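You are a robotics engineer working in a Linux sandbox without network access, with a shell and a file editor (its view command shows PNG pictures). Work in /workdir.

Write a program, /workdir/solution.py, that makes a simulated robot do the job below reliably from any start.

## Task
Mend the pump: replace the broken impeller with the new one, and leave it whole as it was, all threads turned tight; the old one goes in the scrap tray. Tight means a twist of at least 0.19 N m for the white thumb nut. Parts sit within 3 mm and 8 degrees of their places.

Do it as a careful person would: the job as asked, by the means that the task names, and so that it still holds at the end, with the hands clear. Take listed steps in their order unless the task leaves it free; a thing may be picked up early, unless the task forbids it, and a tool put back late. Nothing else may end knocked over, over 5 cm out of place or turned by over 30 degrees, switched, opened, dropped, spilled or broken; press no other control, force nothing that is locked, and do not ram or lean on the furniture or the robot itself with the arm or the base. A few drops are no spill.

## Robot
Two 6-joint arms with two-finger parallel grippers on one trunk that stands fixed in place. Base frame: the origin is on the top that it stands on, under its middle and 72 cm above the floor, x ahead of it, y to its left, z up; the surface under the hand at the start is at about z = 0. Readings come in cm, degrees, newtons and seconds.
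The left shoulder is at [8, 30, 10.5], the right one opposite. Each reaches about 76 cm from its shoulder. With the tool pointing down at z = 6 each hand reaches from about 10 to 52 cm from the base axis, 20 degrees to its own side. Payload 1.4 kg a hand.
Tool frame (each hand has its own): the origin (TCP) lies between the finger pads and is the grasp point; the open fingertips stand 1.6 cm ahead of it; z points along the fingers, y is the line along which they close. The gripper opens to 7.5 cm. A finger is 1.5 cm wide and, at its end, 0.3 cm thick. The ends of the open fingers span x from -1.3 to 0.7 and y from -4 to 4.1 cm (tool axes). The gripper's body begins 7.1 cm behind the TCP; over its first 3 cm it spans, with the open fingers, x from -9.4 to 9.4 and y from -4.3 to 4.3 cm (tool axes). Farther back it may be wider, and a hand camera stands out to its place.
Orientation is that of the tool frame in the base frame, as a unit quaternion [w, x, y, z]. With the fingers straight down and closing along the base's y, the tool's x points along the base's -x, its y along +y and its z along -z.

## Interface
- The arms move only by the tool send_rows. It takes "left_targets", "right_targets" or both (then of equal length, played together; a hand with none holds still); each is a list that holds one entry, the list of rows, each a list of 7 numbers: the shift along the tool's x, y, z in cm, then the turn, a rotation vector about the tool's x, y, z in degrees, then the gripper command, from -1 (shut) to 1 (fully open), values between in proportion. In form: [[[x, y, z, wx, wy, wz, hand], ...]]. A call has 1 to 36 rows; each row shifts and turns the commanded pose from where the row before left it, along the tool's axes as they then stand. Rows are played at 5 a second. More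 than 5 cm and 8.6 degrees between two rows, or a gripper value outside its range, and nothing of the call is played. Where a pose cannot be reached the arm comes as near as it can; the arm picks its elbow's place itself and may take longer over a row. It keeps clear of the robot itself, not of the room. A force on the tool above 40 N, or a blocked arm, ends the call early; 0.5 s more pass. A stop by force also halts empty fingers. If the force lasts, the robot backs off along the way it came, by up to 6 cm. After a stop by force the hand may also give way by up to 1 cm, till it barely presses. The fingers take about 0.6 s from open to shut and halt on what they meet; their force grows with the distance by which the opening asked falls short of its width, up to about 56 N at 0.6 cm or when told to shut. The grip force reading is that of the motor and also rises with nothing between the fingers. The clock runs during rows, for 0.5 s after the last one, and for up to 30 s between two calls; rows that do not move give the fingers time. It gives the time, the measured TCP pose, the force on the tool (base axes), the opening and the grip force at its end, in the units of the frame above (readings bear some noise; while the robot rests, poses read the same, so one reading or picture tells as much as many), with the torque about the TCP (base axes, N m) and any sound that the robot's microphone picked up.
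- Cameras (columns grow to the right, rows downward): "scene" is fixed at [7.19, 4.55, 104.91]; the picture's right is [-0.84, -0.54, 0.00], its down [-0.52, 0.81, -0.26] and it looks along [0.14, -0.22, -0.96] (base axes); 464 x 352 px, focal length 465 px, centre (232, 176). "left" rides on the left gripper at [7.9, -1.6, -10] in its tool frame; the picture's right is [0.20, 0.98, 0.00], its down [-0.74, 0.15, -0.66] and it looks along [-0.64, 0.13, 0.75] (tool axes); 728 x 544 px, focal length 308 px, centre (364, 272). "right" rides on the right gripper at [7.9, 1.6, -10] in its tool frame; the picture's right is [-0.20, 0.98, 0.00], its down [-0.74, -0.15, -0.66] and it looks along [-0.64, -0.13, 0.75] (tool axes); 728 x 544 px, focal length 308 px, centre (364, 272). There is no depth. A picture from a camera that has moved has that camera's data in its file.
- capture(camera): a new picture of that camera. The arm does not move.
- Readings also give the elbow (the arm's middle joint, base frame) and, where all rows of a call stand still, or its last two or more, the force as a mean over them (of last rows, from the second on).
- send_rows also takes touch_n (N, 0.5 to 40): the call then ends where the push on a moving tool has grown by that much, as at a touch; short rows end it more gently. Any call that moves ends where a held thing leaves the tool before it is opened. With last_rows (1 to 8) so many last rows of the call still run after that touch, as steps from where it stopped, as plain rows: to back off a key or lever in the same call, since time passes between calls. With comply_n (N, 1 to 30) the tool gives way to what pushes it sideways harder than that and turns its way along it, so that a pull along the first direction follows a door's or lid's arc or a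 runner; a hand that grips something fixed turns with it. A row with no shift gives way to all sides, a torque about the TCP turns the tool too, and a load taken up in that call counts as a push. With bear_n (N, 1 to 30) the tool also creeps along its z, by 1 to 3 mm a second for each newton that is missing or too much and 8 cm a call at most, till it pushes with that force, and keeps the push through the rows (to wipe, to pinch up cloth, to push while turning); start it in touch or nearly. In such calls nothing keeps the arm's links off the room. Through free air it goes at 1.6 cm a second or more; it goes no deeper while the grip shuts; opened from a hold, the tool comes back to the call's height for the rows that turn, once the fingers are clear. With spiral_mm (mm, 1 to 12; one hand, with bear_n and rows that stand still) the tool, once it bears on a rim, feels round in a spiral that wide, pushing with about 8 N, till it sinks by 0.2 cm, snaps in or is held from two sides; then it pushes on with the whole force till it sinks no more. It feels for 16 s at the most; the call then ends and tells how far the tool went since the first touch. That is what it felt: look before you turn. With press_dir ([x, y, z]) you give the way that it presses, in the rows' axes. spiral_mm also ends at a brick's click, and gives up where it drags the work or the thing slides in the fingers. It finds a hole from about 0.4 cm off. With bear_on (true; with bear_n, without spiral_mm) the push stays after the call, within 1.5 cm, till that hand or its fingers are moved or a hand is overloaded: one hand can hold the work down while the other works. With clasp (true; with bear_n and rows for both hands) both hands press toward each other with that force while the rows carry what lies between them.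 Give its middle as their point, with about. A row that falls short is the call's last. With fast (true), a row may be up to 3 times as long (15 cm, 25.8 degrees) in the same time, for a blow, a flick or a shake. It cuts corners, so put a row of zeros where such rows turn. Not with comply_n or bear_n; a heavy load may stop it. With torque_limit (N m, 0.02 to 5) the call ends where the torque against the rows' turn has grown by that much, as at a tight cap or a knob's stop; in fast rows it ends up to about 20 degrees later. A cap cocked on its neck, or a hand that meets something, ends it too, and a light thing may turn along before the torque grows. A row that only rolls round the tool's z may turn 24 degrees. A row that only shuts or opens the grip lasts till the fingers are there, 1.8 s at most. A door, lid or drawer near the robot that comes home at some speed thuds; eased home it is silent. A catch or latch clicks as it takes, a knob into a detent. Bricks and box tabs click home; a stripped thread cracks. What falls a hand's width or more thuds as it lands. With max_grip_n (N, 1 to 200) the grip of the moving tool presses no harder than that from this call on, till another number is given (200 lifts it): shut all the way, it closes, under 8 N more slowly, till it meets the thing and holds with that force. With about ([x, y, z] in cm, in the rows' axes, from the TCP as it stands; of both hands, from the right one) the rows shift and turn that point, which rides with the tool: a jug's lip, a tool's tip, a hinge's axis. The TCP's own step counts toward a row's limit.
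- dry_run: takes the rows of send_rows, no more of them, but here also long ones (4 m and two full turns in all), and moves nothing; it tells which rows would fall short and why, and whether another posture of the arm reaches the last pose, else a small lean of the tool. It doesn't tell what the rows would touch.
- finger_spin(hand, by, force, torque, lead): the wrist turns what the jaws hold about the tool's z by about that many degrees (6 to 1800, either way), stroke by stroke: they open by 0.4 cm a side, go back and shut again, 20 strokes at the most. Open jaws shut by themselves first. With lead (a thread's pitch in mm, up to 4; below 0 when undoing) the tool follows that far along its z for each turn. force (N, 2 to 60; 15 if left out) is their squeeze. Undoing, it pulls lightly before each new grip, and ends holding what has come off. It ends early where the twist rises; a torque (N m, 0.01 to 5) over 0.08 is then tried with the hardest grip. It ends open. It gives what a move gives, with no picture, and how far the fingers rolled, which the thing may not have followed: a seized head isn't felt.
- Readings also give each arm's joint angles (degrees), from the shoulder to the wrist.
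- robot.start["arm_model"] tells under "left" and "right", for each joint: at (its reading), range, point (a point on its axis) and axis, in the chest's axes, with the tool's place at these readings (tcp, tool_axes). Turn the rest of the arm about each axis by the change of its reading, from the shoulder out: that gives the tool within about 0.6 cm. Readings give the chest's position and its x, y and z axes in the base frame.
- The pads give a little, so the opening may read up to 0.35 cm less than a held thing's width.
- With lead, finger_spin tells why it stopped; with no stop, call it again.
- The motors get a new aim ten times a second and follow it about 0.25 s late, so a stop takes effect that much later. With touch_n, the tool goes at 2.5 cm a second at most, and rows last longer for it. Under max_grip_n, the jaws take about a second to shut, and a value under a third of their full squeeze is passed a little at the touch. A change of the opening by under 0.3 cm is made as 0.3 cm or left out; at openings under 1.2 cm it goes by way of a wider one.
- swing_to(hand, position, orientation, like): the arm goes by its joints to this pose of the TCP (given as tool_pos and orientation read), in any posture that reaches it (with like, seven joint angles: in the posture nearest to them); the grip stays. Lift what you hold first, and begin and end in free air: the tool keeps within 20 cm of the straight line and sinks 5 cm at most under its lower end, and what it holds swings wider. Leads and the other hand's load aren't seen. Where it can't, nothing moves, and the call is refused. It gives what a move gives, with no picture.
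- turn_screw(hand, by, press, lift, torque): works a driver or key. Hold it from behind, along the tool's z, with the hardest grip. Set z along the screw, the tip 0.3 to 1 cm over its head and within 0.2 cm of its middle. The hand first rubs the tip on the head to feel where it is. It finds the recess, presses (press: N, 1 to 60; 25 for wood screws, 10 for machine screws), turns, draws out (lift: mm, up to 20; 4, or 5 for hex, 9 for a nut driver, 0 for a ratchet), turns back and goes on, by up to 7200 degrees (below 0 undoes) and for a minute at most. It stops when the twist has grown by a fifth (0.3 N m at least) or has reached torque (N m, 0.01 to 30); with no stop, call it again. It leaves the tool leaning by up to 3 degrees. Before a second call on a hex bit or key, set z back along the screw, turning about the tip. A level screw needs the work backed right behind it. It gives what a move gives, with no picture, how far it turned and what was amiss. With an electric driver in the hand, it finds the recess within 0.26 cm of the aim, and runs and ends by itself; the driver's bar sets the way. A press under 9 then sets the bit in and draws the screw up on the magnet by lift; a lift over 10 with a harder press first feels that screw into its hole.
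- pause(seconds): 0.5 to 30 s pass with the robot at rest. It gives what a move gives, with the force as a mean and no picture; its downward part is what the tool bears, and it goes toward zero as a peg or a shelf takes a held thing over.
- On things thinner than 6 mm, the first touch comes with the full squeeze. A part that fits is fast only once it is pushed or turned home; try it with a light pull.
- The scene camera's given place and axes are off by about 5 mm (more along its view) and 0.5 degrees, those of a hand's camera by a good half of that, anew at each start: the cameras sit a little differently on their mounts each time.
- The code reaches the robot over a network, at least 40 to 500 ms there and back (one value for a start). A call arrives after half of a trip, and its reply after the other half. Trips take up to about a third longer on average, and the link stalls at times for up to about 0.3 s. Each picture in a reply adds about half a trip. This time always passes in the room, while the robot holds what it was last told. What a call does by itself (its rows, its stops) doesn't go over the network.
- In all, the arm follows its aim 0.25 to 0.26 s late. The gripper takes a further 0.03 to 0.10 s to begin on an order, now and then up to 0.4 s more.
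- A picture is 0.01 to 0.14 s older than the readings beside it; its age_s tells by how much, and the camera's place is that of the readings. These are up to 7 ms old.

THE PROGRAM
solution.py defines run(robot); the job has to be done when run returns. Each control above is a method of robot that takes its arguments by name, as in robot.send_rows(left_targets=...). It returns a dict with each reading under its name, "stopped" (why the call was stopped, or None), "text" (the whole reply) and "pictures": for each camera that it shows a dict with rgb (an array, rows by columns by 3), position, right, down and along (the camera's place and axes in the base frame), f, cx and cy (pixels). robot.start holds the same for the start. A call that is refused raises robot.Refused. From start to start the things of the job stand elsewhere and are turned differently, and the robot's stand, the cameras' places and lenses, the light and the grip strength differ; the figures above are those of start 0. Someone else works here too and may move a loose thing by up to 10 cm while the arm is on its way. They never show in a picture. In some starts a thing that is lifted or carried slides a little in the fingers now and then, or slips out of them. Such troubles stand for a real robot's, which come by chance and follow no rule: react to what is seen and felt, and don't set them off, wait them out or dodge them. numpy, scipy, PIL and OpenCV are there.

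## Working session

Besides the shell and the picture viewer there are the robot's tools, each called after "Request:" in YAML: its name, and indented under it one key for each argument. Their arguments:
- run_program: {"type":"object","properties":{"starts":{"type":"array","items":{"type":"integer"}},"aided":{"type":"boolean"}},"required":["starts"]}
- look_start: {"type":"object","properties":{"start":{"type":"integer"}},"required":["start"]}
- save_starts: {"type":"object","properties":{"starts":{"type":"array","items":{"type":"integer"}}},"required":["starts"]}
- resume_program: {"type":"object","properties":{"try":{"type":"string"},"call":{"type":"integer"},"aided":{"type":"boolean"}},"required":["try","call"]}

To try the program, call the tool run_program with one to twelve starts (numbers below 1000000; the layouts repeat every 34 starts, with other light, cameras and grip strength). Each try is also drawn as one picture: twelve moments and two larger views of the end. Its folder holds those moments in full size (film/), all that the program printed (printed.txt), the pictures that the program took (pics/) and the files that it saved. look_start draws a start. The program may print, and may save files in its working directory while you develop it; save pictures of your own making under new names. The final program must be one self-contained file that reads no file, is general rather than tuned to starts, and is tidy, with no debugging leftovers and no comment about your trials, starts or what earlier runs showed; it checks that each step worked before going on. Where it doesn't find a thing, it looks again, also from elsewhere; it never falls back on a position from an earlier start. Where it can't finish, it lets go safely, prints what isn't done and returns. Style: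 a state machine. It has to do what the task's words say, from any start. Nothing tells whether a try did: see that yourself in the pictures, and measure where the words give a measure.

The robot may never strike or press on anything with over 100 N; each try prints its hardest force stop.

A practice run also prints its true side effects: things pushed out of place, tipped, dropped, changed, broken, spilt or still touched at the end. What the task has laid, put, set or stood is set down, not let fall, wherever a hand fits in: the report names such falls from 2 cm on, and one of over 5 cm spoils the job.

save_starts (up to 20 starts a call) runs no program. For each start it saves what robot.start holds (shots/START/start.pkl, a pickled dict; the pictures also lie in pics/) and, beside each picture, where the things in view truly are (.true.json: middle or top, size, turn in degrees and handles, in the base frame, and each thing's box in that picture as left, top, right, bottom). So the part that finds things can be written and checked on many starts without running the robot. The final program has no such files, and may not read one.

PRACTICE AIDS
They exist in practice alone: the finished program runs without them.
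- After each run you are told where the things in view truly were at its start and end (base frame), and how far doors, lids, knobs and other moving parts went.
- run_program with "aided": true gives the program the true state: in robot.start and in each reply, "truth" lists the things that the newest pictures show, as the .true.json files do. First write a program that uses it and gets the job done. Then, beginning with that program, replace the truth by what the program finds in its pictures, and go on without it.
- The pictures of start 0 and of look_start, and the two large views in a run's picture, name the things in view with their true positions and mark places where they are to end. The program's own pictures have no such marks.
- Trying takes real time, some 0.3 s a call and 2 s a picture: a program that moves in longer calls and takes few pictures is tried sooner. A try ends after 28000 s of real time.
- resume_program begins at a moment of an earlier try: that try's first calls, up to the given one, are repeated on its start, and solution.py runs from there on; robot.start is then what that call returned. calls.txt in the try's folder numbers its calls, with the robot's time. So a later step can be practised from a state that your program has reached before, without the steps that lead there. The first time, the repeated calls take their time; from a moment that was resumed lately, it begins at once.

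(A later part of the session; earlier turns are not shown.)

```bash
cd /workdir; cat src/f3_fitter.py
```

```text
# ---------------------------------------------------------------- work on the pump

class Fitter(Handler):
    """It also takes the parts off the pump and fits them on again."""

    THREAD = 6 * 360  # degrees from a nut's seat to the end of its stud
    PITCH = 0.1
    TIGHT = 0.40      # N m as read; the wrist's own friction is about 0.07 of it

    def back_off(self):
        """Take the hand straight up from where a step has failed. A part that sticks in the pump is left there."""
        arm, part = self.arm, self.load
        if not part:
            arm.go(min(arm.gap + 1.5, 7.5))
        rise = self.bench.passing_height(self.grip[:2, 3]) + self.hang - self.grip[2, 3]
        if rise > 0 and self.move(shifted(arm.tool, (0, 0, rise)), 2, shift=0.5, touch_n=20) and part:
            if norm((arm.tool @ part.held - self.bench.pump @ part.seat)[:3, 3]) < part.entry + 0.3:
                self.leave_in_pump()

    # ---- the cover, the cap and the impellers

    def take_out(self, part):
        """Draw a part straight up out of the pump. For a cap that sits tight, the other hand holds the pump down."""
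        arm, bench = self.arm, self.bench
        z, clear = part.seat[2, 3] + part.hold, 13.0 + part.hold
        yaws = [self.outward(bench.pump[:3, 3]) + roll for roll in self.ROLLS]
        yaws = [yaw for yaw in yaws if self.can_reach(bench.pump[:2, 3], (z, clear), yaw)]
        if not yaws:
            raise Trouble(f"the {part.name} is out of reach")
        roomy = (yaw for yaw in yaws if self.other.way_to_rim(gripping(*bench.pump[:2, 3], z, yaw)))
        yaw = next(roomy, yaws[0]) if part is bench.cap else yaws[0]
        arm.go(part.width + 2.0)
        self.come_over((0, 0), bench.ceiling, yaw)
        self.glide(gripping(*bench.pump[:2, 3], z + 1, yaw), 3, shift=1.5)
        self.see_pump()
        x, y, floor = bench.pump[:3, 3]
        arm.settle(gripping(x, y, floor + z + part.proud, yaw), 0.12, 1.0)
        self.shut_on(part, shifted(bench.pump @ part.seat, (0, 0, part.proud)))
        part.proud = 0.0
        free = self.draws(0.35)
        if not free and part is bench.cap:
            with self.other.holding_pump_down():
                free = self.draws(0.7)
        if not free:
            self.leave_in_pump()
            raise Trouble(f"the {part.name} does not come out")
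        self.glide(gripping(x, y, floor + clear, yaw), 3, shift=0.6)
        self.see_load(arm.look())

    def draws(self, give):
        """Pull the load up, a little harder each time; whether it came free before the pump gave by this much."""
        arm, before = self.arm, self.arm.tool
        for lift in np.arange(0.7, 2.1, 0.15):
            stop = self.move(shifted(before, (0, 0, lift)), 2, shift=0.25)
            went, pull = (arm.tool - before)[:3, 3], -arm.force[2]
            log("drawn", arm)
            if pull < 9 and went[2] > 0.4:
                return True
            if stop or pull > 32 or (pull > 9 and norm(went) > give):
                break
        self.move(before, 2, shift=0.3)
        return False

    def bearing_down(self, tool):
        """The commands, ever deeper, by which the tool bears down from this pose without shoving forward."""
        step = np.array([*polar(-0.35, bearing(tool[:2, 2])), -0.7])
        commands = (shifted(tool, k * step) for k in range(1, 9))
        return list(takewhile(lambda command: self.arm.attains(command, 1) is not None, commands))

    def way_to_rim(self, other_tool):
        """Tool poses that lay the shut fingers on the housing's rim, between two studs and clear of the other arm."""
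        pump, obstacle = self.bench.pump, self.other.arm.body(self.other.arm.solve(other_tool))
        options = []
        for turn, lean, roll in product(range(-50, 51, 10), (55, 64, 73), (-90, -72, 72, 90)):
            yaw = self.outward(pump[:3, 3]) + turn
            tips = shifted(upright(*polar(-2.8, yaw), RIM, yaw), pump[:3, 3]) @ pose(turn=(0, -lean, 0))
            tool = tips @ FLIP @ pose((0, 0, -1.6), (0, 0, roll))
            aside = min(norm(apply(inv(pump) @ tool, (-1.2, 0, -1.4))[:2] - stud) for stud in STUDS)
            if aside > 2.3 and (room := self.room(tool, obstacle)) > 1.5:
                depth = min(len(self.bearing_down(tool)), 6)
                options.append((min(room, 3.5) + 2 * min(aside, 3.5) + abs(roll) / 90 + depth, tool))
        for _, tool in sorted(options, key=lambda option: -option[0]):
            back = tool @ pose((0, 0, -8))
            outlook = shifted(back, (0, 0, max(17.5 - (back @ self.arm.mount)[2, 3], 1.2)))
            way = [*self.curve(self.folded_pose(self.widest), outlook), shifted(tool @ pose((0, 0, -3)), (0, 0, 1.2))]
            if all(self.room(step, obstacle) > 1.5 for step in way[::-1]):
                return [*way, tool]
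        return None

    def misreading(self):
        """What takes true poses at the pump to those that this arm reads, by a look at the pump from the side."""
        view, pump, shape = self.arm.look(), self.bench.pump, self.bench.pump_outline()
        steps = [depth + turn for depth in view.depths(apply(pump, shape.middle), range(-3, 4))
                 for turn in spread_over(tilt=range(-9, 10, 3), yaw=range(-8, 9, 4))]
        fit = view.find(shape, pump, (3, 3, 3, 8, 8, 8), 110, steps, 20)
        log("aside", view, fit)
        log("  off by", displacement(pump, fit.place, shape.middle))
        if fit.score < 0.5 or norm(displacement(pump, fit.place, shape.middle)[:3]) > 6:
            raise Trouble(f"the {self.arm.side} camera does not find the pump's rim")
        return fit.place @ inv(pump)

    @contextmanager
    def holding_pump_down(self):
        """Press on the housing's rim with the shut fingers, while the other hand pulls."""
        arm, way = self.arm, self.way_to_rim(self.other.arm.read)
        if way is None:
            raise Trouble("there is no room to hold the pump down")
        self.swing_folded(self.widest)
        *way, near, rim = way
        try:
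            self.glide(0.0, *way, 4, turn=14)
            error = self.misreading()
            rim = error @ rim
            way += [error @ near, shifted(rim, (0, 0, 1.2))]
            self.glide(*way[-2:], 2, shift=1.5)
            for command in self.bearing_down(rim):
                self.glide(command, 2, shift=0.5)
                log("holding", (offset(rim, arm.tool), arm.force))
                if (rim - arm.tool)[2, 3] > 1.8:
                    raise Trouble("the fingers have missed the pump's rim")
                if arm.force[2] > 13:
                    break
            yield
        finally:
            reached = np.argmin([norm((arm.tool - tool)[:3, 3]) for tool in (*way, rim)])
            first, *rest = way[max(reached - 1, 0)::-1]
            self.glide(first, 2, shift=1)
            self.glide(*rest, self.folded_pose(self.widest), 7.5, turn=14)
            self.park()

    def come_over(self, point, z, yaw):
        """Bring the empty hand over a point of the pump, as a picture from there shows it."""
        for _ in range(3):
            spot = apply(self.bench.pump, (*point[:2], 0))[:2]
            self.travel(gripping(*spot, z, yaw))
            self.see_pump(learn=True)
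            if norm(apply(self.bench.pump, (*point[:2], 0))[:2] - spot) < 1.0:
                return
        raise Moved("the pump does not stay in its place")

    def over(self, goal, height):
        """The tool pose that holds the load this high over a pose in the pump."""
        return shifted(self.bench.pump @ goal, (0, 0, height)) @ inv(self.load.held)

    def height_over(self, goal):
        return float((self.arm.tool @ self.load.held - self.bench.pump @ goal)[2, 3])

    def bring(self):
        """Carry the load over its seat; gives the nearest pose in the pump in which it fits."""
        part, bench = self.load, self.bench
        seat = bench.pump @ part.seat
        facing = yaw_of(gripping(0, 0, 0, self.outward(seat[:3, 3])) @ part.held) - yaw_of(seat)
        goals = [part.seat @ upright(0, 0, 0, facing + wrap(-facing, part.period) + k * part.period)
                 for k in (0, -1, 1, -2, 2, -3, 3)]
        top = bench.ceiling - part.seat[2, 3]
        goal = next((g for g in goals if self.is_free(self.over(g, 0)) and self.is_free(self.over(g, top))), goals[0])
        outside = [tool for tool in self.best_route(self.over(goal, top))
                   if norm((tool @ part.held - bench.pump)[:2, 3]) > part.radius + 7]
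        if outside and not part.small:
            self.travel(outside[-1], 2)
            self.check_load()
        self.travel(self.over(goal, top))
        self.see_pump(self.check_load(), learn=True)
        return goal

    def line_up(self, goal):
        """Hold the load just over its stud or shaft, by pictures that show both."""
        arm, height = self.arm, self.load.entry + 0.35
        self.glide(self.over(goal, height + 0.5), 2, shift=1.5)
        for _ in range(4):
            arm.settle(self.over(goal, height))
            self.see_pump(self.check_load())
            log("lined", (offset(self.bench.pump @ goal, arm.tool @ self.load.held), arm.reply["clock"]))
            if norm((self.over(goal, height) - arm.tool)[:2, 3]) < 0.1:
                break

    def press(self, goal, force, seconds, **options):
        """Push the load straight down; gives its height over the goal."""
        self.arm.push(force, seconds, **options)
        self.check_grip()
        log("press", self.arm)
        log("height", round(self.height_over(goal), 2))
        return self.height_over(goal)

    def enter(self, goal, in_doubt=False):
        """Bring the load down onto its stud or shaft, feeling round for it if need be; whether it went on.

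        A picture misjudges depth most. Where the load lands beside its hole, the height of landing tells by how much.
        """
        entry, aim = self.load.entry, goal
        for spiral in (5, 7, 9):
            self.line_up(aim)
            height = landed = self.press(goal, 5, 1.4)
            if landed > entry - 0.1 or in_doubt:
                height = self.press(goal, 8, 1, spiral_mm=spiral)
            if height < max(entry - 0.1, landed - 0.18):
                return True
            self.move(shifted(self.arm.aim, (0, 0, 0.9)), 2, shift=0.3)
            too_far = 1.15 * np.clip(landed - entry, -0.3, 0.3)
            aim = shifted(goal, (*polar(-too_far, yaw_of(self.grip) - yaw_of(self.bench.pump)), 0))
        return False

    def fit_in(self, push):
        """Put the load on its shaft or studs and push it home."""
        part = self.load
        goal = self.bring()
        if not self.enter(goal):
            raise Trouble(f"the {part.name} does not go on")
        if self.press(goal, push, 1.5 + 0.6 * self.height_over(goal)) > 0.35:
            self.press(goal, min(push + 6, 30), 1, spiral_mm=4)
        if self.height_over(goal) > 0.5:
            raise Trouble(f"the {part.name} does not go home")
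        self.leave_in_pump()

    def leave_in_pump(self):
        part, arm = self.load, self.arm
        part.fitted, part.berth, self.load = True, None, None
        arm.go(part.width + 1.6, 1, shifted(arm.aim, (0, 0, part.height - part.hold + 0.8)), 4, shift=1.5)

    def is_home(self, part):
        """See from over a fitted part how far it stands proud of its seat."""
        view = self.arm.look()
        self.see_pump(view)
        seat, steps = self.bench.pump @ part.seat, spread_over(z=np.arange(-0.2, part.entry + 0.4, 0.1))
        fit = view.find(part.outline, seat, (0.05, 0.05, 1, 1, 1, 3), 0, steps)
        log("seated", view, fit)
        log("proud", offset(seat, fit.place))
        part.proud = max(offset(seat, fit.place)[2], 0.0) if fit.score > 0.4 else 0.0
        return fit.score > 0.4 and part.proud < 0.2

    # ---- the thumb nuts

    def stud(self, nut):
        """The point at which the fingertips hold a nut on its stud."""
        rise = self.PITCH * np.clip(nut.undone, 0, self.THREAD) / 360
        return apply(self.bench.pump @ nut.seat, (0, 0, nut.hold + rise))

    def swing(self, nut):
        """The least, middle and greatest yaw at which the hand can turn a nut on its stud."""
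        centre = self.stud(nut)
        middle = self.best_yaw(centre, (8.7, 13.8))
        if middle is None:
            raise Trouble(f"{nut.name} is out of reach")
        ends = []
        for way in (-10, 10):
            yaw = middle
            while abs(yaw + way - self.outward(centre)) < 101 and self.can_reach(centre, (8.7, 10.6), yaw + way):
                yaw += way
            ends.append(yaw)
        if ends[1] - ends[0] < 30:
            raise Trouble(f"there is no room to turn {nut.name}")
        return ends[0], middle, ends[1]

    def yaw_about(self, centre):
        """The hand's yaw, counted from the direction of a point from the arm's foot."""
        return self.outward(centre) + wrap(yaw_of(self.grip) - self.outward(centre))

    def arc(self, centre, z, yaw, rate, start=None):
        """Tool poses round an upright line to this height and yaw, from the hand's own or the start's."""
        start = start or (self.grip[2, 3], self.yaw_about(centre))
        count = int(np.ceil(abs(yaw - start[1]) / rate + 1e-6))
        return [gripping(*centre[:2], *step) for step in np.linspace(start, (z, yaw), count + 1)[1:]]

    def stroke(self, nut, start, end, look=False, rate=14, **options):
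        """Turn the open hand to the yaw start, grip the nut and turn it to the yaw end; gives why it stopped."""
        centre = self.stud(nut)
        ready = [3.9, *self.arc(centre, centre[2], start, 22), 2]
        if look:
            self.glide(*ready, 2, turn=24)
            self.see_pump()
            centre = self.stud(nut)
            ready = [gripping(*centre, start)]
        rise = self.PITCH * (end - start) / 360
        turning = [*self.arc(centre, centre[2] + rise, end, rate, (centre[2], start)), 1]
        if options:
            self.glide(*ready, 0.0, turn=24)
            stop = self.move(*turning, turn=rate + 0.4, **options)
        else:
            stop = self.glide(*ready, 0.0, *turning, turn=24)
        log("stroke", self.arm)
        if abs(self.arm.gap - nut.width) > 0.35:
            raise Trouble(f"the fingers did not get {nut.name}")
        nut.undone = max(nut.undone + self.yaw_about(centre) - start, 0.0)
        return stop

    def comes_off(self):
        """Pull lightly on the gripped nut; whether it follows."""
        before, aim = self.grip[2, 3], self.arm.aim
        for lift, least in ((0.45, 0.2), (0.9, 0.55)):
            self.move(shifted(aim, (0, 0, lift + before - (aim @ inv(LEANING))[2, 3])), 2, shift=0.25)
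            log("pull", self.arm)
            if self.grip[2, 3] - before < least or self.arm.force[2] < -7:
                self.move(aim)
                return False
        return True

    def reach_down_to(self, nut, middle, yaw):
        """Bring the open fingers round a nut on its stud, at this yaw."""
        self.arm.go(4.0)
        self.come_over(nut.seat[:2, 3], 12.5, middle)
        centre = self.stud(nut)
        self.glide(*self.arc(centre, 10.8, yaw, 20), 2, turn=24)
        self.glide(gripping(*centre, yaw), 1, shift=1)

    def unscrew(self, nut):
        """Turn a nut off its stud and lift it."""
        low, middle, high = self.swing(nut)
        self.reach_down_to(nut, middle, low)
        for count in range(int(1.5 * self.THREAD / (high - low))):
            self.stroke(nut, low, high, look=count % 4 == 1)
            if nut.undone > self.THREAD - 280 and self.comes_off():
                break
        else:
            raise Trouble(f"{nut.name} does not come off")
        nut.fitted, nut.undone, self.load = False, self.THREAD, nut
        nut.held = nut.gripped = inv(LEANING) @ upright(0, 0, -nut.hold)
        centre, z = self.stud(nut), self.grip[2, 3] + 0.5
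        self.glide(gripping(*centre[:2], z, high), *self.arc(centre, 13.8, middle, 14, (z, high)), 1, turn=24)

    def start_thread(self):
        """Set the nut in the hand on its stud and turn it till it holds."""
        nut, arm = self.load, self.arm
        low, middle, high = self.swing(nut)
        start, end = min(middle + 60, high), max(middle - 60, low)
        self.bring()
        for attempt in range(4):
            self.glide(*self.arc(self.stud(nut), 10.8, start, 14), 2, turn=24)
            facing = yaw_of(arm.tool @ nut.held) - yaw_of(self.bench.pump)
            if not self.enter(nut.seat @ upright(0, 0, 0, facing), in_doubt=attempt > 0):
                break
            axis = pose((arm.tool @ nut.held)[:3, 3])
            turns = [upright(0, 0, self.PITCH * angle / 360 - 0.1, angle)
                     for angle in np.linspace(0, end - start, int((start - end) / 12) + 1)]
            self.move(*(axis @ turn @ inv(axis) @ arm.aim for turn in turns), 1, turn=24)
            log("started", arm)
            if not self.comes_off():
                nut.fitted, nut.berth, nut.undone, self.load = True, None, self.THREAD + end - start, None
                return
        raise Trouble(f"{nut.name} does not take its thread")

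    def run_down(self, nut):
        """Turn a started nut till it bears on the cover."""
        low, _, high = self.swing(nut)
        for count in range(int(1.5 * self.THREAD / (high - low))):
            rate = 8 if nut.undone - (high - low) < 320 else 14
            if self.stroke(nut, high, low, count % 4 == 0, rate, torque_limit=0.25):
                log("undone", round(nut.undone))
                return
        raise Trouble(f"{nut.name} does not come to its seat")

    def tighten(self, nut):
        """Turn a seated nut on in small steps till the wrist feels it tight."""
        arm = self.arm
        low, middle, high = self.swing(nut)
        start = min(max(middle + 20, low + 70), high)
        self.stroke(nut, start, start - 4, rate=4)
        centre = self.stud(nut)
        for yaw in np.arange(start - 8, low - 1, -3.0):
            self.move(gripping(*centre, yaw), 1)
            log("twist", arm)
            if arm.torque[2] > self.TIGHT:
                break
        else:
            raise Trouble(f"{nut.name} does not get tight")
        arm.go(4.0, 1, gripping(*centre[:2], centre[2] + 2.2, yaw), 4, shift=1.5)
```

```bash
cd /workdir; cat src/g_job.py src/e_bench.py
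```

```text
# ---------------------------------------------------------------- the job, as a state machine

class Job:
    """Each state is a method that does one step, checks it and gives the next state.

    When a step fails, the recovery states bring hands and parts into order and then take it up again.
    """

    TRIES = 7

    def __init__(self, robot):
        self.robot, self.bench = robot, Bench()
        self.workers = [Fitter(Arm(robot, side), self.bench) for side in ("right", "left")]
        self.main, self.helper = self.workers
        self.main.other, self.helper.other = self.helper, self.main
        self.done = set()           # the parts that are where they are to end
        self.surveyed = False       # whether the pump and the trays are known to be where they were seen
        self.state = self.survey
        self.step = self.fetch_spare  # the state of the job itself that is due
        self.failures = 0

    def run(self):
        while self.state:
            log("STATE", self)
            try:
                working = self.state == self.step
                self.state = self.state()
                if working:
                    self.step, self.failures = self.state, 0
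            except Exception as trouble:
                log("TRACE", trouble)
                print(f"{self.state.__name__}: {trouble}")
                self.surveyed &= not isinstance(trouble, Moved)
                self.failures += 1
                self.state = self.back_off if self.failures < self.TRIES else self.give_up

    def use(self, worker):
        """Make way for an arm."""
        worker.other.park()
        worker.unfold()
        worker.check_camera()
        return worker

    def fetch(self, part, worker, for_pump=True):
        """Have an arm pick a part up; if it lies beyond that arm's reach, the other sets it nearer."""
        self.bring_near(part, worker)
        self.use(worker).pick_up(part, for_pump)

    def bring_near(self, part, worker):
        able = [w for w in self.workers if part.standing and w.reaches(part.spot, part)]
        if worker not in able and (able or not worker.takes(part)):
            self.use(worker.other).pick_up(part, for_pump=False)
            worker.other.lay_down(worker)

    # ---- getting ready

    def look(self):
        return View(self.robot.capture(camera="scene")["pictures"]["scene"])

    def survey(self):
        """Find the things on the table, moving the arms where they hide one."""
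        bench, first = self.bench, self.bench.leaflet is None or self.bench.shelf is None
        missing = [bench.find_pump, bench.scrap.find, bench.spares.find] + [bench.find_leaflet] * first
        for worker, inward in [(None, 0), *((worker, inward) for inward in (0, 30, 60) for worker in self.workers)]:
            if worker and (worker.arm.side == "right" or bench.shelf is not None):
                worker.stand_by(inward, 20)
            for look in [self.look] + ([worker.arm.look] if inward else []):
                view = look()
                missing = [find for find in missing if not find(view)]
                if first:
                    bench.place_shelf()
                if not missing:
                    return self.get_ready
        raise Moved("the pump, the leaflet or a tray is not to be seen")

    def get_ready(self):
        """Give the pump to the nearer arm, and calibrate that arm on it."""
        bench, from_afar = self.bench, self.bench.pump
        self.main, self.helper = sorted(self.workers, key=lambda w: norm(bench.pump[:2, 3] - w.arm.base))
        for worker in self.workers:
            worker.waiting = worker.arm.body(worker.arm.solve(worker.folded_pose(worker.rest_azimuth)))
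        self.use(self.main).calibrate()
        shift = (*(bench.pump - from_afar)[:2, 3], 0)
        for tray in (bench.scrap, bench.spares):
            tray.place = shifted(tray.place, shift) if norm(shift) < 3.5 else tray.place
        if bench.new.gripped is None:
            bench.new.place = bench.spares.place @ pose((0, 0, Tray.FLOOR))
        self.surveyed = True
        return self.put_in_order

    def scrap_spot(self, worker):
        """A spot in the scrap tray that this arm reaches, or None."""
        centre = self.bench.scrap.place[:2, 3]
        spots = (centre - polar(nearer, worker.outward(centre)) for nearer in (0, 2))
        return next((spot for spot in spots if worker.reaches(spot, self.bench.old)), None)

    def fetch_spare(self):
        """Get the new impeller within the main arm's reach, and plan where the other parts will lie."""
        bench = self.bench
        self.bring_near(bench.new, self.main)
        self.use(self.main)
        if self.scrap_spot(self.main) is None:
            self.main.free_spot(bench.old, self.helper)
        for part in (bench.cover, *bench.nuts, bench.cap):
            self.main.free_spot(part)
            log("berth", part.berth)
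        return self.take_off_nut

    # ---- taking the pump apart

    def take_off_nut(self):
        nut = next((nut for nut in self.bench.nuts if nut.fitted), None)
        if nut is None:
            return self.take_off_cover
        self.use(self.main).unscrew(nut)
        self.main.lay_down()
        return self.take_off_nut

    def lay_aside(self, part, other=None):
        if part.fitted:
            self.use(self.main).take_out(part)
            self.main.lay_down(other)

    def take_off_cover(self):
        self.lay_aside(self.bench.cover)
        return self.take_off_cap

    def take_off_cap(self):
        self.lay_aside(self.bench.cap)
        return self.scrap_old_impeller

    def scrap_old_impeller(self):
        old, tray = self.bench.old, self.bench.scrap
        worker = next((w for w in (self.main, self.helper) if self.scrap_spot(w) is not None), None)
        if worker is None:
            raise Moved("the scrap tray is out of reach")
        if worker is self.helper:
            self.lay_aside(old, self.helper)
        if old.fitted:
            self.use(worker).take_out(old)
        elif not tray.holds(old):
            self.fetch(old, worker, for_pump=False)
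        for _ in range(3):
            if worker.load:
                spot = self.scrap_spot(worker)
                if spot is None or not tray.find(worker.hold_over(spot)):
                    raise Moved("the scrap tray is not where it was")
                if outside_box(tray.place, (*spot, 0), 2.8, 2.8) < 0:
                    worker.set_down(spot)
        if worker.load or not tray.holds(old):
            raise Trouble("the old impeller is not in the scrap tray")
        self.done.add(old)
        return self.fit_new_impeller

    # ---- putting it together

    def put_on(self, part, push):
        if part.fitted:
            self.use(self.main).take_out(part)
            self.main.lay_down()
        self.fetch(part, self.main)
        self.main.fit_in(push)
        if not self.main.is_home(part):
            raise Trouble(f"the {part.name} is not home")
        self.done.add(part)

    def fit_new_impeller(self):
        self.put_on(self.bench.new, 8)
        return self.fit_cap

    def fit_cap(self):
        self.put_on(self.bench.cap, 28)
        return self.fit_cover

    def fit_cover(self):
        self.put_on(self.bench.cover, 8)
        return self.screw_on_nut

    def screw_on_nut(self):
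        nut = next((nut for nut in self.bench.nuts if nut not in self.done), None)
        if nut is None:
            return self.stand_clear
        main = self.use(self.main)
        if nut.fitted and self.failures > 2:
            main.unscrew(nut)
            main.lay_down()
        if nut.fitted:
            main.reach_down_to(nut, *main.swing(nut)[1:])
        else:
            self.fetch(nut, main)
            main.start_thread()
        main.run_down(nut)
        main.tighten(nut)
        if not main.is_home(nut) and nut.undone > 300:
            raise Trouble(f"{nut.name} is not home")
        self.done.add(nut)
        return self.screw_on_nut

    def stand_clear(self):
        for worker in self.workers:
            worker.park()
        print("The pump is mended.")

    # ---- when a step has failed

    def back_off(self):
        for worker in self.workers:
            if worker.arm.checked and not worker.folded:
                worker.back_off()
        return self.put_in_order if self.surveyed else self.survey

    def put_in_order(self):
        """Empty the hands, find any lost part, and take it out of the way if it lies on the pump or in a tray."""
        bench = self.bench
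        for worker in self.workers:
            if worker.load:
                self.use(worker).lay_down()
        for part in bench.parts:
            if part.lost:
                workers = sorted(self.workers, key=lambda w: w.parked)
                if not any(self.use(worker).search(part) for worker in workers):
                    raise Trouble(f"the {part.name} is not to be found")
            tray = {bench.old: bench.scrap, bench.new: bench.spares}.get(part)
            if not part.fallen or bench.floor(part.spot) == 0 or (tray and tray.holds(part)):
                continue
            if part in bench.nuts and part.standing and norm((bench.pump @ part.seat)[:2, 3] - part.spot) < 0.6:
                part.fitted, part.undone, part.place, part.fallen = True, Fitter.THREAD, None, False
                self.use(self.main).unscrew(part)
            else:
                self.fetch(part, self.main, for_pump=False)
            self.main.lay_down()
        return self.step

    def give_up(self):
        """Set down what the hands hold, take them away and say what is left to do."""
        for worker in self.workers:
            if not worker.arm.checked:
                continue
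            with suppress(Exception):
                if worker.load:
                    worker.back_off()
                if worker.load:
                    worker.lay_down()
            with suppress(Exception):
                if worker.load:
                    worker.let_down(self.bench.floor(worker.grip[:2, 3]))
                worker.back_off()
                worker.park()
        left = [part.name for part in self.bench.parts if part not in self.done]
        print(f"Stopped at {self.step.__name__}. Not done: {', '.join(left) or 'taking the hands away'}.")


def run(robot):
    Job(robot).run()
# ---------------------------------------------------------------- the bench

class Part:
    """A loose part: its looks, how it is gripped and fitted, and where it is."""

    def __init__(self, name, outline, seat, radius, height, width, hold, entry, period, yaws=(0,), tilts=(), warmth=0):
        self.name, self.outline = name, outline
        self.seat = seat      # its pose in the pump
        self.radius, self.height = radius, height
        self.width = width    # of the piece that the fingers grip
        self.hold = hold      # the height of the fingertips over its foot
        self.entry = entry    # how far over its seat it meets its stud or shaft
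        self.period = period  # the turn after which it fits again
        self.yaws = yaws      # the turns at which it looks different
        self.tilts = tilts    # those at which it may come to rest after a fall
        self.warmth = warmth  # of its colour: more (1) or less (-1) than the table's, or no telling (0)
        self.small = radius < 2
        self.leeway = (1, 1, 0.05, 0.3, 0.3, 10) if self.small else (1, 1, 0.3, 1.5, 1.5, 5)  # for fits on a floor
        self.fitted = True
        self.proud = 0.0      # how far it was seen to stand over its seat
        self.undone = 0.0     # how far a nut is turned off its seat
        self.berth = None     # the spot on the table that is kept free for it
        self.place = None     # its pose while it lies on the bench
        self.lost = False     # it is not at that place, and has to be looked for
        self.fallen = False   # it may lie there any way up
        self.gripped = None   # its pose in the tool's axes as it was gripped,
        self.held = None      # and as it was last seen there

    @property
    def spot(self):
        return apply(self.place, self.outline.middle)[:2]

    @property
    def standing(self):
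        return tilt_of(self.place) < 30

    def lowest(self, place):
        return float(min(apply(place, self.outline.points)[:, 2].min(), place[2, 3]))

    def attitudes(self, tilt):
        """The poses in which it lies on a floor at this tilt, with its middle over the origin."""
        yaws = range(0, 360, 20) if 0 < tilt < 180 else yaw_of(self.place) + np.array(self.yaws)
        places = [turn @ pose(turn=(0, tilt, 0)) @ pose(-self.outline.middle) for turn in turned(yaws)]
        return [shifted(place, (0, 0, -self.lowest(place))) for place in places]

    def grasp(self, yaw, lift=0.0):
        """The tool pose at which it is gripped where it stands, or this far over that."""
        return self.place @ gripping(0, 0, self.hold + lift, yaw - yaw_of(self.place))


class Tray:
    """A square tray, known by its colour."""

    FLOOR = 0.4

    def __init__(self, name, height, coloured):
        self.name, self.height, self.coloured = name, height, coloured
        self.place = None

    def find(self, view):
        """Look in a picture for a square of the tray's colour with bare table round it; whether it was found."""
        def cells(xs, ys):
            return np.stack(np.meshgrid(np.arange(*xs, 0.5), np.arange(*ys, 0.5), [0.7 * self.height]), -1)[:, :, 0]

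        spots = cells((-2, 55), (-64, 64))
        red, blue = view.hues(spots).transpose(2, 0, 1)
        own = self.coloured(red, blue) & (np.linalg.norm(spots - view.eye, axis=2) < 1.8 * view.eye[2])
        evidence = np.where(own, 1.0, -1.0 * (red - blue > 0.4))
        matches = []
        for turn in turned(range(0, 90, 5)):
            beyond = outside_box(turn, cells((-12, 12.5), (-12, 12.5)), 7, 7)
            match = cv2.filter2D(evidence, -1, np.where(beyond < 0, 1.0, -1.0 * (beyond < 1.5))) / (beyond < 0).sum()
            matches.append((match.max(), shifted(turn, spots.reshape(-1, 3)[match.argmax()] * (1, 1, 0))))
        score, place = max(matches, key=lambda match: match[0])
        share = own[outside_box(place, spots, 7, 7) < 0].mean()
        log(self.name, (round(float(score), 2), round(float(share), 2), place))
        found = score > 0.58 and share > 0.38
        if found:
            self.place = place
        return found

    def holds(self, part):
        """Whether the part lies flat in the tray."""
        return outside_box(self.place, (*part.spot, 0), 4.5, 4.5) < 0 and tilt_of(part.place) < 10


def is_red(red, blue):
    return (red > 0.28) & (red + blue > 0.2)


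def is_blue(red, blue):
    return (blue > 0) & (blue - red > 0.13) & (red < -0.08)


class Bench:
    """What stands on the table, and the room that it leaves for a hand."""

    def __init__(self):
        self.pump = self.leaflet = self.shelf = None
        self.scrap = Tray("scrap tray", 2.5, is_red)
        self.spares = Tray("spares tray", 1.2, is_blue)
        self.nuts = [Part(f"thumb nut {k + 1}", nut_outline(), upright(*stud, NUT_SEAT), radius=1.3, height=1.5,
                          width=2.4, hold=0.3, entry=0.8, period=30, tilts=(38, 90, 180), warmth=-1)
                     for k, stud in enumerate(STUDS)]
        self.cover = Part("cover", cover_outline(), upright(0, 0, COVER_SEAT), radius=6.4, height=4.2,
                          width=3.4, hold=1.3, entry=1.4, period=360, yaws=range(-60, 60, 5))
        self.cap = Part("cap", cap_outline(), upright(0, 0, CAP_SEAT), radius=0.9, height=1.5,
                        width=1.6, hold=0.3, entry=0.8, period=360, tilts=(90, 180), warmth=1)
        self.old, self.new = (Part(name, impeller_outline(vanes), upright(0, 0, IMPELLER_SEAT), radius=2.9, height=3.0,
                                   width=1.65, hold=1.6, entry=3.8, period=60, yaws=yaws)
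                              for name, vanes, yaws in (("old impeller", (), (0,)),
                                                        ("new impeller", range(30, 360, 60), range(-30, 30, 10))))
        self.new.fitted = False
        self.parts = [*self.nuts, self.cover, self.cap, self.old, self.new]

    # ---- looks

    def pump_outline(self):
        shape = body_outline(not self.cover.fitted)
        for part in self.parts:
            if part.fitted:
                shape.join(part.outline, part.seat, edges=part is self.cover or part in self.nuts)
        return shape

    def find_pump(self, view):
        """Look for the pump in a picture of the whole table; whether it was found."""
        fits = view.hunt(self.pump_outline(), grid((12, 44), (-32, 32), 8), 8, turned(range(0, 360, 10)),
                         (1, 1, 0.5, 0.7, 0.7, 4), 12)
        log("scene pump", [(round(fit.score, 2), f6(fit.place)) for fit in fits[:1]])
        expected = bool(fits) and self.pump is not None and norm((fits[0].place - self.pump)[:2, 3]) < 12
        found = bool(fits) and fits[0].score > (0.38 if expected else 0.55)
        if found:
            self.pump = upright(*fits[0].place[:2, 3], 0, yaw_of(fits[0].place))
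        return found

    def find_leaflet(self, view):
        """Look for the leaflet that stands behind the pump; whether it was found."""
        spots = [] if self.pump is None else grid((38, 62), self.pump[1, 3] + np.array([-9, 9]), 6)
        fits = view.hunt(leaflet_outline(), spots, 6, turned(range(-24, 25, 3)), (1, 1, 0.3, 0.5, 0.5, 3), 8)
        log("scene leaflet", [(round(fit.score, 2), f6(fit.place)) for fit in fits[:1]])
        found = bool(fits) and fits[0].score > 0.5
        if found:
            self.leaflet = upright(*fits[0].place[:2, 3], 0, yaw_of(fits[0].place))
        return found

    def is_part(self, view, part, fit):
        """Whether a fit is a good one of this part, rather than of another or of the table's grain."""
        middle = apply(fit.place, part.outline.middle)
        places = [(p, self.pump @ p.seat if p.fitted else p.place) for p in self.parts if p is not part and not p.lost]
        if any(place is not None and norm(apply(place, p.outline.middle) - middle) < 1.5 for p, place in places):
            return False
        if fit.score < 0.55 or fit.count < 0.3 * len(part.outline.points):
            return False
        table = np.array([s for s in grid((2, 50), (-56, 56), 4) if self.elbow_room(s[:2]) > 0.5])
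        table = table[view.shows(table)]
        if not part.warmth or len(table) < 3:
            return True
        inner = middle + [(*polar(0.5 * part.radius, angle), 0) for angle in range(0, 360, 20)]
        own, wood = (np.median(view.hues(points) @ (1, -1)) for points in (inner, table))
        log("  warmth", (round(float(own), 2), round(float(wood), 2)))
        return part.warmth * (own - wood) > 0.15

    # ---- room

    def place_shelf(self):
        """A shelf overhangs the table to the left of the job's things; work out its near corner from them."""
        marks = ((self.leaflet, (-22.6, 36.5)), (self.spares.place, (0.7, 9.5)), (self.scrap.place, (1.5, 63.5)))
        if self.spares.place is not None or self.scrap.place is not None:
            corners = [place[:2, 3] + step for place, step in marks if place is not None]
            self.shelf = np.array([*np.mean(corners, 0), 33.0])

    def shelf_room(self, spheres):
        return float((np.linalg.norm(np.maximum(self.shelf - spheres[:, :3], 0), axis=1) - spheres[:, 3]).min())

    def headroom(self, tool):
        """How far the hand's body stays from the table, the pump, the leaflet, the mast and the arms' feet."""
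        points = apply(tool, HAND)
        pump = self.pump[:2, 3]
        towers = [((0, 0), 2.2, 100), ((0, 0), 5, 8), ((6, -30), 7.5, 14), ((6, 30), 7.5, 14),
                  (pump, 2.0, 12.1), (pump, 6.8, 10), (pump, 8.8, 7.5), (pump, 999, 0)]
        x, y, z = apply(inv(self.leaflet), points).T
        leaflet = np.maximum(0.47 * z - 0.88 * x, np.abs(y) - 21) - 0.5
        return float(min(clear_of(towers, points).min(), leaflet.min()))

    def snags(self, points, ignore, gap):
        """How many of these points come nearer than gap to anything that stands on the table."""
        solids = self.pump_outline().solid(0, -5, 1.3, 6, 8).solids
        towers = [(apply(self.pump, (x, y, 0))[:2], radius, top) for x, y, radius, _, top in solids] + [((0, 0), 5, 8)]
        for part in self.parts:
            if part is not ignore and part.place is not None:
                towers += [(part.spot, part.radius, part.place[2, 3] + 1.3), (part.spot, part.width / 2, part.height)]
        close = clear_of(towers, points) < gap
        close |= (outside_box(self.pump, points, 8.4, 6.67) < gap) & (points[:, 2] < 0.75 + gap)
        for tray in (self.scrap, self.spares):
            close |= (np.abs(outside_box(tray.place, points, 6.8, 6.8)) < 0.5 + gap) & (points[:, 2] < tray.height + gap)
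        return int(close.sum())

    def elbow_room(self, spot, ignore=None):
        """How far a spot on the table lies from everything that stands there or is to lie there."""
        boxes = [(self.leaflet @ pose((10, 0, 0)), 11, 22), (self.pump, 8.5, 7.5), (self.scrap.place, 7, 7),
                 (self.spares.place, 7, 7), (pose((6, -30, 0)), 6, 11), (pose((6, 30, 0)), 6, 11)]
        gaps = [norm(spot) - 6] + [outside_box(place, (*spot, 0), *halves) for place, *halves in boxes]
        for part in self.parts:
            taken = part.berth if part.place is None else part.spot
            if taken is not None and part is not ignore:
                gaps.append(norm(spot - taken) - part.radius)
        return float(min(gaps))

    def floor(self, spot):
        """The height of what a part lies on at this spot."""
        point = (*spot[:2], 0)
        in_pump = apply(inv(self.pump), point)[:2]
        if min(norm(in_pump - stud) for stud in STUDS) < 0.6:
            return NUT_SEAT + 0.6
        if norm(in_pump) < 4:
            return NUT_SEAT if self.cover.fitted else IMPELLER_SEAT + 0.7 * (self.old.fitted or self.new.fitted)
        if any(outside_box(tray.place, point, 6.7, 6.7) < 0 for tray in (self.scrap, self.spares)):
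            return Tray.FLOOR
        return 0.75 if outside_box(self.pump, point, 8.4, 6.67) < 0 else 0.0

    def passing_height(self, spot):
        """The height at which fingertips, or the foot of what they hold, pass over a spot."""
        return float(np.interp(norm(spot - self.pump[:2, 3]), (13, 19), (self.ceiling, 6.0)))

    @property
    def ceiling(self):
        return 13.5 if self.cover.fitted else 13.0


def clear_of(towers, points):
    """How far each point lies from the nearest of these upright cylinders (foot, radius, top)."""
    return np.min([np.maximum(np.linalg.norm(points[:, :2] - foot, axis=1) - radius, points[:, 2] - top)
                   for foot, radius, top in towers], 0)


def apart(spheres, others):
    return float((cdist(spheres[:, :3], others[:, :3]) - spheres[:, 3:] - others[:, 3]).min(initial=99))


def outside_box(place, points, half_x, half_y):
    beyond = np.abs(apply(inv(place), points))[..., :2] - (half_x, half_y)
    return np.linalg.norm(np.maximum(beyond, 0), axis=-1) + np.minimum(beyond.max(-1), 0)


def levelled(place, height):
    """The upright pose with the same turn and the same point at this height."""
    x, y, z = apply(place, (0, 0, height))
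    return upright(x, y, z - height, yaw_of(place))
```

```bash
cd /workdir; cat dev/ed.py; head -30 src/a_geometry.py; cat dev/t42.py; cat build.sh; cat dev/hook.py
```

```text
def sub(f,a,b):
    f='/workdir/src/'+f+'.py' if '/' not in f else f
    s=open(f).read(); assert s.count(a)==1,(f,s.count(a),a); open(f,'w').write(s.replace(a,b))
def cut(f,a,b,new):
    f='/workdir/src/'+f+'.py' if '/' not in f else f
    s=open(f).read(); assert s.count(a)==1,(f,s.count(a),a); i=s.index(a); j=s.index(b,i+1) if b else len(s); open(f,'w').write(s[:i]+new+s[j:])
from contextlib import contextmanager, suppress
from functools import cached_property
from itertools import product, takewhile
from typing import NamedTuple

import cv2
import numpy as np
from scipy.spatial.distance import cdist
from scipy.spatial.transform import Rotation


# ---------------------------------------------------------------- geometry
# Lengths are in cm, angles in degrees, poses are 4 x 4 matrices.

def pose(position=(0, 0, 0), turn=(0, 0, 0)):
    """The pose with this position and this rotation vector."""
    T = np.eye(4)
    T[:3, :3] = Rotation.from_rotvec(np.radians(turn)).as_matrix()
    T[:3, 3] = position
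    return T


def upright(x, y, z, yaw=0.0):
    return pose((x, y, z), (0, 0, yaw))


def inv(T):
    out = np.eye(4)
    out[:3, :3] = T[:3, :3].T
    out[:3, 3] = -T[:3, :3].T @ T[:3, 3]
from t17 import *
for i in range(0,34,3):
    J=setup(i); b=J.bench; m=J.main; o=f'{i}'
    for p in (b.cover,*b.nuts,b.cap): m.free_spot(p)
    for w in J.workers:
      for p in (b.nuts[0],b.cap,b.cover,b.new):
        t=time.time(); old=p.berth
        try: s=w.free_spot(p,leans=15); o+=f' {w.arm.side[0]}{p.name[:3]}{s.tolist()}{time.time()-t:.0f}s'
        except Trouble: o+=f' {w.arm.side[0]}{p.name[:3]} NONE {time.time()-t:.0f}s'
        p.berth=old
    print(o,flush=True)
#!/bin/bash
# ./build.sh            -> final solution.py (log lines stripped)
# ./build.sh x1 x2 ...  -> dev solution.py (core + hook + dev files)
cd /workdir
cat src/*.py > dev/core.py
cat dev/core.py dev/hook.py > dev/lib.py
if [ $# -gt 0 ]; then cat dev/lib.py > solution.py; for f in "$@"; do cat dev/$f.py >> solution.py; done
else grep -vE '^\s*log\(' dev/core.py | python3 -c "import sys;print(sys.stdin.read().rstrip())" > solution.py; fi
python3 -c "import ast;ast.parse(open('solution.py').read())"
import pickle as _pk
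np.set_printoptions(suppress=True,precision=2,linewidth=220)
def f6(T): return '(%.2f %.2f %.2f | %.1f %.1f %.1f)'%(*T[:3,3],*(np.degrees([np.arctan2(-T[1,2],abs(T[2,2])),np.arctan2(T[0,2],abs(T[2,2]))])),yaw_of(T if T[2,2]>0 else T@FLIP))
_STD=('clock','left_','right_','chest','text','truth','pictures','stopped',"right joints","left joints")
def st(a,tag=''):
    r=a.reply; ex={k:v for k,v in r.items() if not k.startswith(_STD)}
    print(f"{tag} t={r['clock']} #{_N[0]} tool={f6(a.tool)} F={a.force} Tq={a.torque} gap={a.gap} gf={r[a.side+'_finger_force']} J={a.joints[[3,5]]} stop={r['stopped']} {ex or ''}")
_N=[0]; _LOG=[]
class Spy:
    def __init__(s,r): s._r=r; s.start=r.start; s.Refused=r.Refused; s.truth=r.start.get('truth')
    def __getattr__(s,n):
        f=getattr(s._r,n)
        def g(**k):
            _N[0]+=1; o=f(**k)
            _pk.dump((_N[0],n,k,{a:b for a,b in o.items() if a not in('pictures','text')},{c:{a:b for a,b in p.items() if a!='rgb'} for c,p in o.get('pictures',{}).items()}),open('calls.pk','ab'))
            if o.get('truth'): s.truth=o['truth']
            return o
        return g
def tr(robot,*names):
    print('   truth:','; '.join(f"{t['name']} {t['centre']} y{t['yaw']} t{t.get('tilt')}" for t in robot.truth if 'centre' in t and any(n in t['name'] for n in names)))
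def draw(v,items,sc=2):
    im=cv2.resize(v.rgb,None,fx=sc,fy=sc,interpolation=cv2.INTER_CUBIC)
    for o,T in items:
        _,u,n=v.trace(o,T)
        for p in u: cv2.circle(im,(int(round((p[0]+.5)*sc-.5)),int(round((p[1]+.5)*sc-.5))),1,(255,0,255),-1)
    return im
def keep(v,tag,**k):
    _pk.dump(dict(picture=dict(rgb=v.rgb,f=v.f,cx=v.centre[0]+.5,cy=v.centre[1]+.5),camera=v.camera,tool=v.tool,gap=v.gap,**k),open(f'v{_N[0]:03d}_{tag}.pkl','wb'))
    cv2.imwrite(f'v{_N[0]:03d}_{tag}.png',v.rgb[...,::-1])
def loadv(f):
    d=_pk.load(open(f,'rb')); return View(d['picture'],d['camera'],d['tool'],d['gap']),d
def save(n,im): cv2.imwrite(n,im[...,::-1])
_SPY=[None]
def _spy(): return _SPY[0]
Spy.__reduce_ex__=lambda s,p:(_spy,())
def tshort(names=None,near=None):
    T=_SPY[0].truth or []
    return ' '.join(f"{t['name'].split()[-1] if 'impeller' not in t['name'] else t['name'][:3]}{t['centre']}y{t['yaw']:.0f}t{t.get('tilt')}".replace(', ',',') for t in T if 'centre' in t and 'leaflet' not in t['name'] and (near is None or norm(np.array(t['centre'][:2])-near[:2])<3.0))
KEEP=[True]
def log(tag,x=None,fit=None,shape=None):
    if isinstance(x,View):
        print(f"  #{_N[0]} see {tag} {fit.score:.2f} n={fit.count} {f6(fit.place)} | {tshort(near=fit.place[:3,3])}" if fit else f"  #{_N[0]} pic {tag}")
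        if KEEP[0]: keep(x,tag.replace(' ','_'),P=fit.place if fit else None)
    elif isinstance(x,Arm):
        r=x.reply; G=x.tool@inv(LEANING); C=x.aim@inv(LEANING)
        ex={k:v for k,v in r.items() if not k.startswith(_STD)}
        print(f"  #{_N[0]} t={r['clock']} {tag} {f6(G)} lag={C[:3,3]-G[:3,3]} F={x.force} Tz={x.torque[2]} gap={x.gap} {(r['stopped'] or '')[:70]} {ex or ''} | {tshort(near=G[:3,3])}")
    elif isinstance(x,Exception):
        if not isinstance(x,Trouble):
            import traceback; print('BUG',traceback.format_exc())
    elif type(x).__name__=='Job':
        print(f"== {x.state.__name__} #{_N[0]} t={x.main.arm.reply['clock']}"); checkpoint(x,x.state.__name__,False)
    else: print(f"  #{_N[0]} {tag}",'' if x is None else x)
def checkpoint(obj,tag,say=True):
    import sys,types
    m=sys.modules['sol']=types.ModuleType('sol')
    for n,o in list(globals().items()):
        if isinstance(o,(type,types.FunctionType)) and o.__module__ in('<run_path>','sol'): o.__module__='sol'; setattr(m,n,o)
    _pk.dump((obj,_N[0]),open(f'state_{_N[0]:03d}_{tag}.pk','wb'))
def restore(robot,blob):
    import base64,zlib,io
    class U(_pk.Unpickler):
        def find_class(s,m,n): return globals()[{'Worker':'Fitter'}.get(n,n)] if m=='sol' else super().find_class(m,n)
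    obj,_N[0]=U(io.BytesIO(zlib.decompress(base64.b64decode(blob)))).load(); return obj
def upgrade(job):
    for w in job.workers:
        a=w.arm
        if 'folded' not in vars(w): w.folded=w.parked
        if not hasattr(a,'checked'):
            a.checked=a.mount is not None; a.mount=a.given_mount if a.mount is None else a.mount
            w.waiting=a.body(a.solve(w.folded_pose(w.rest_azimuth)))
    return job
```

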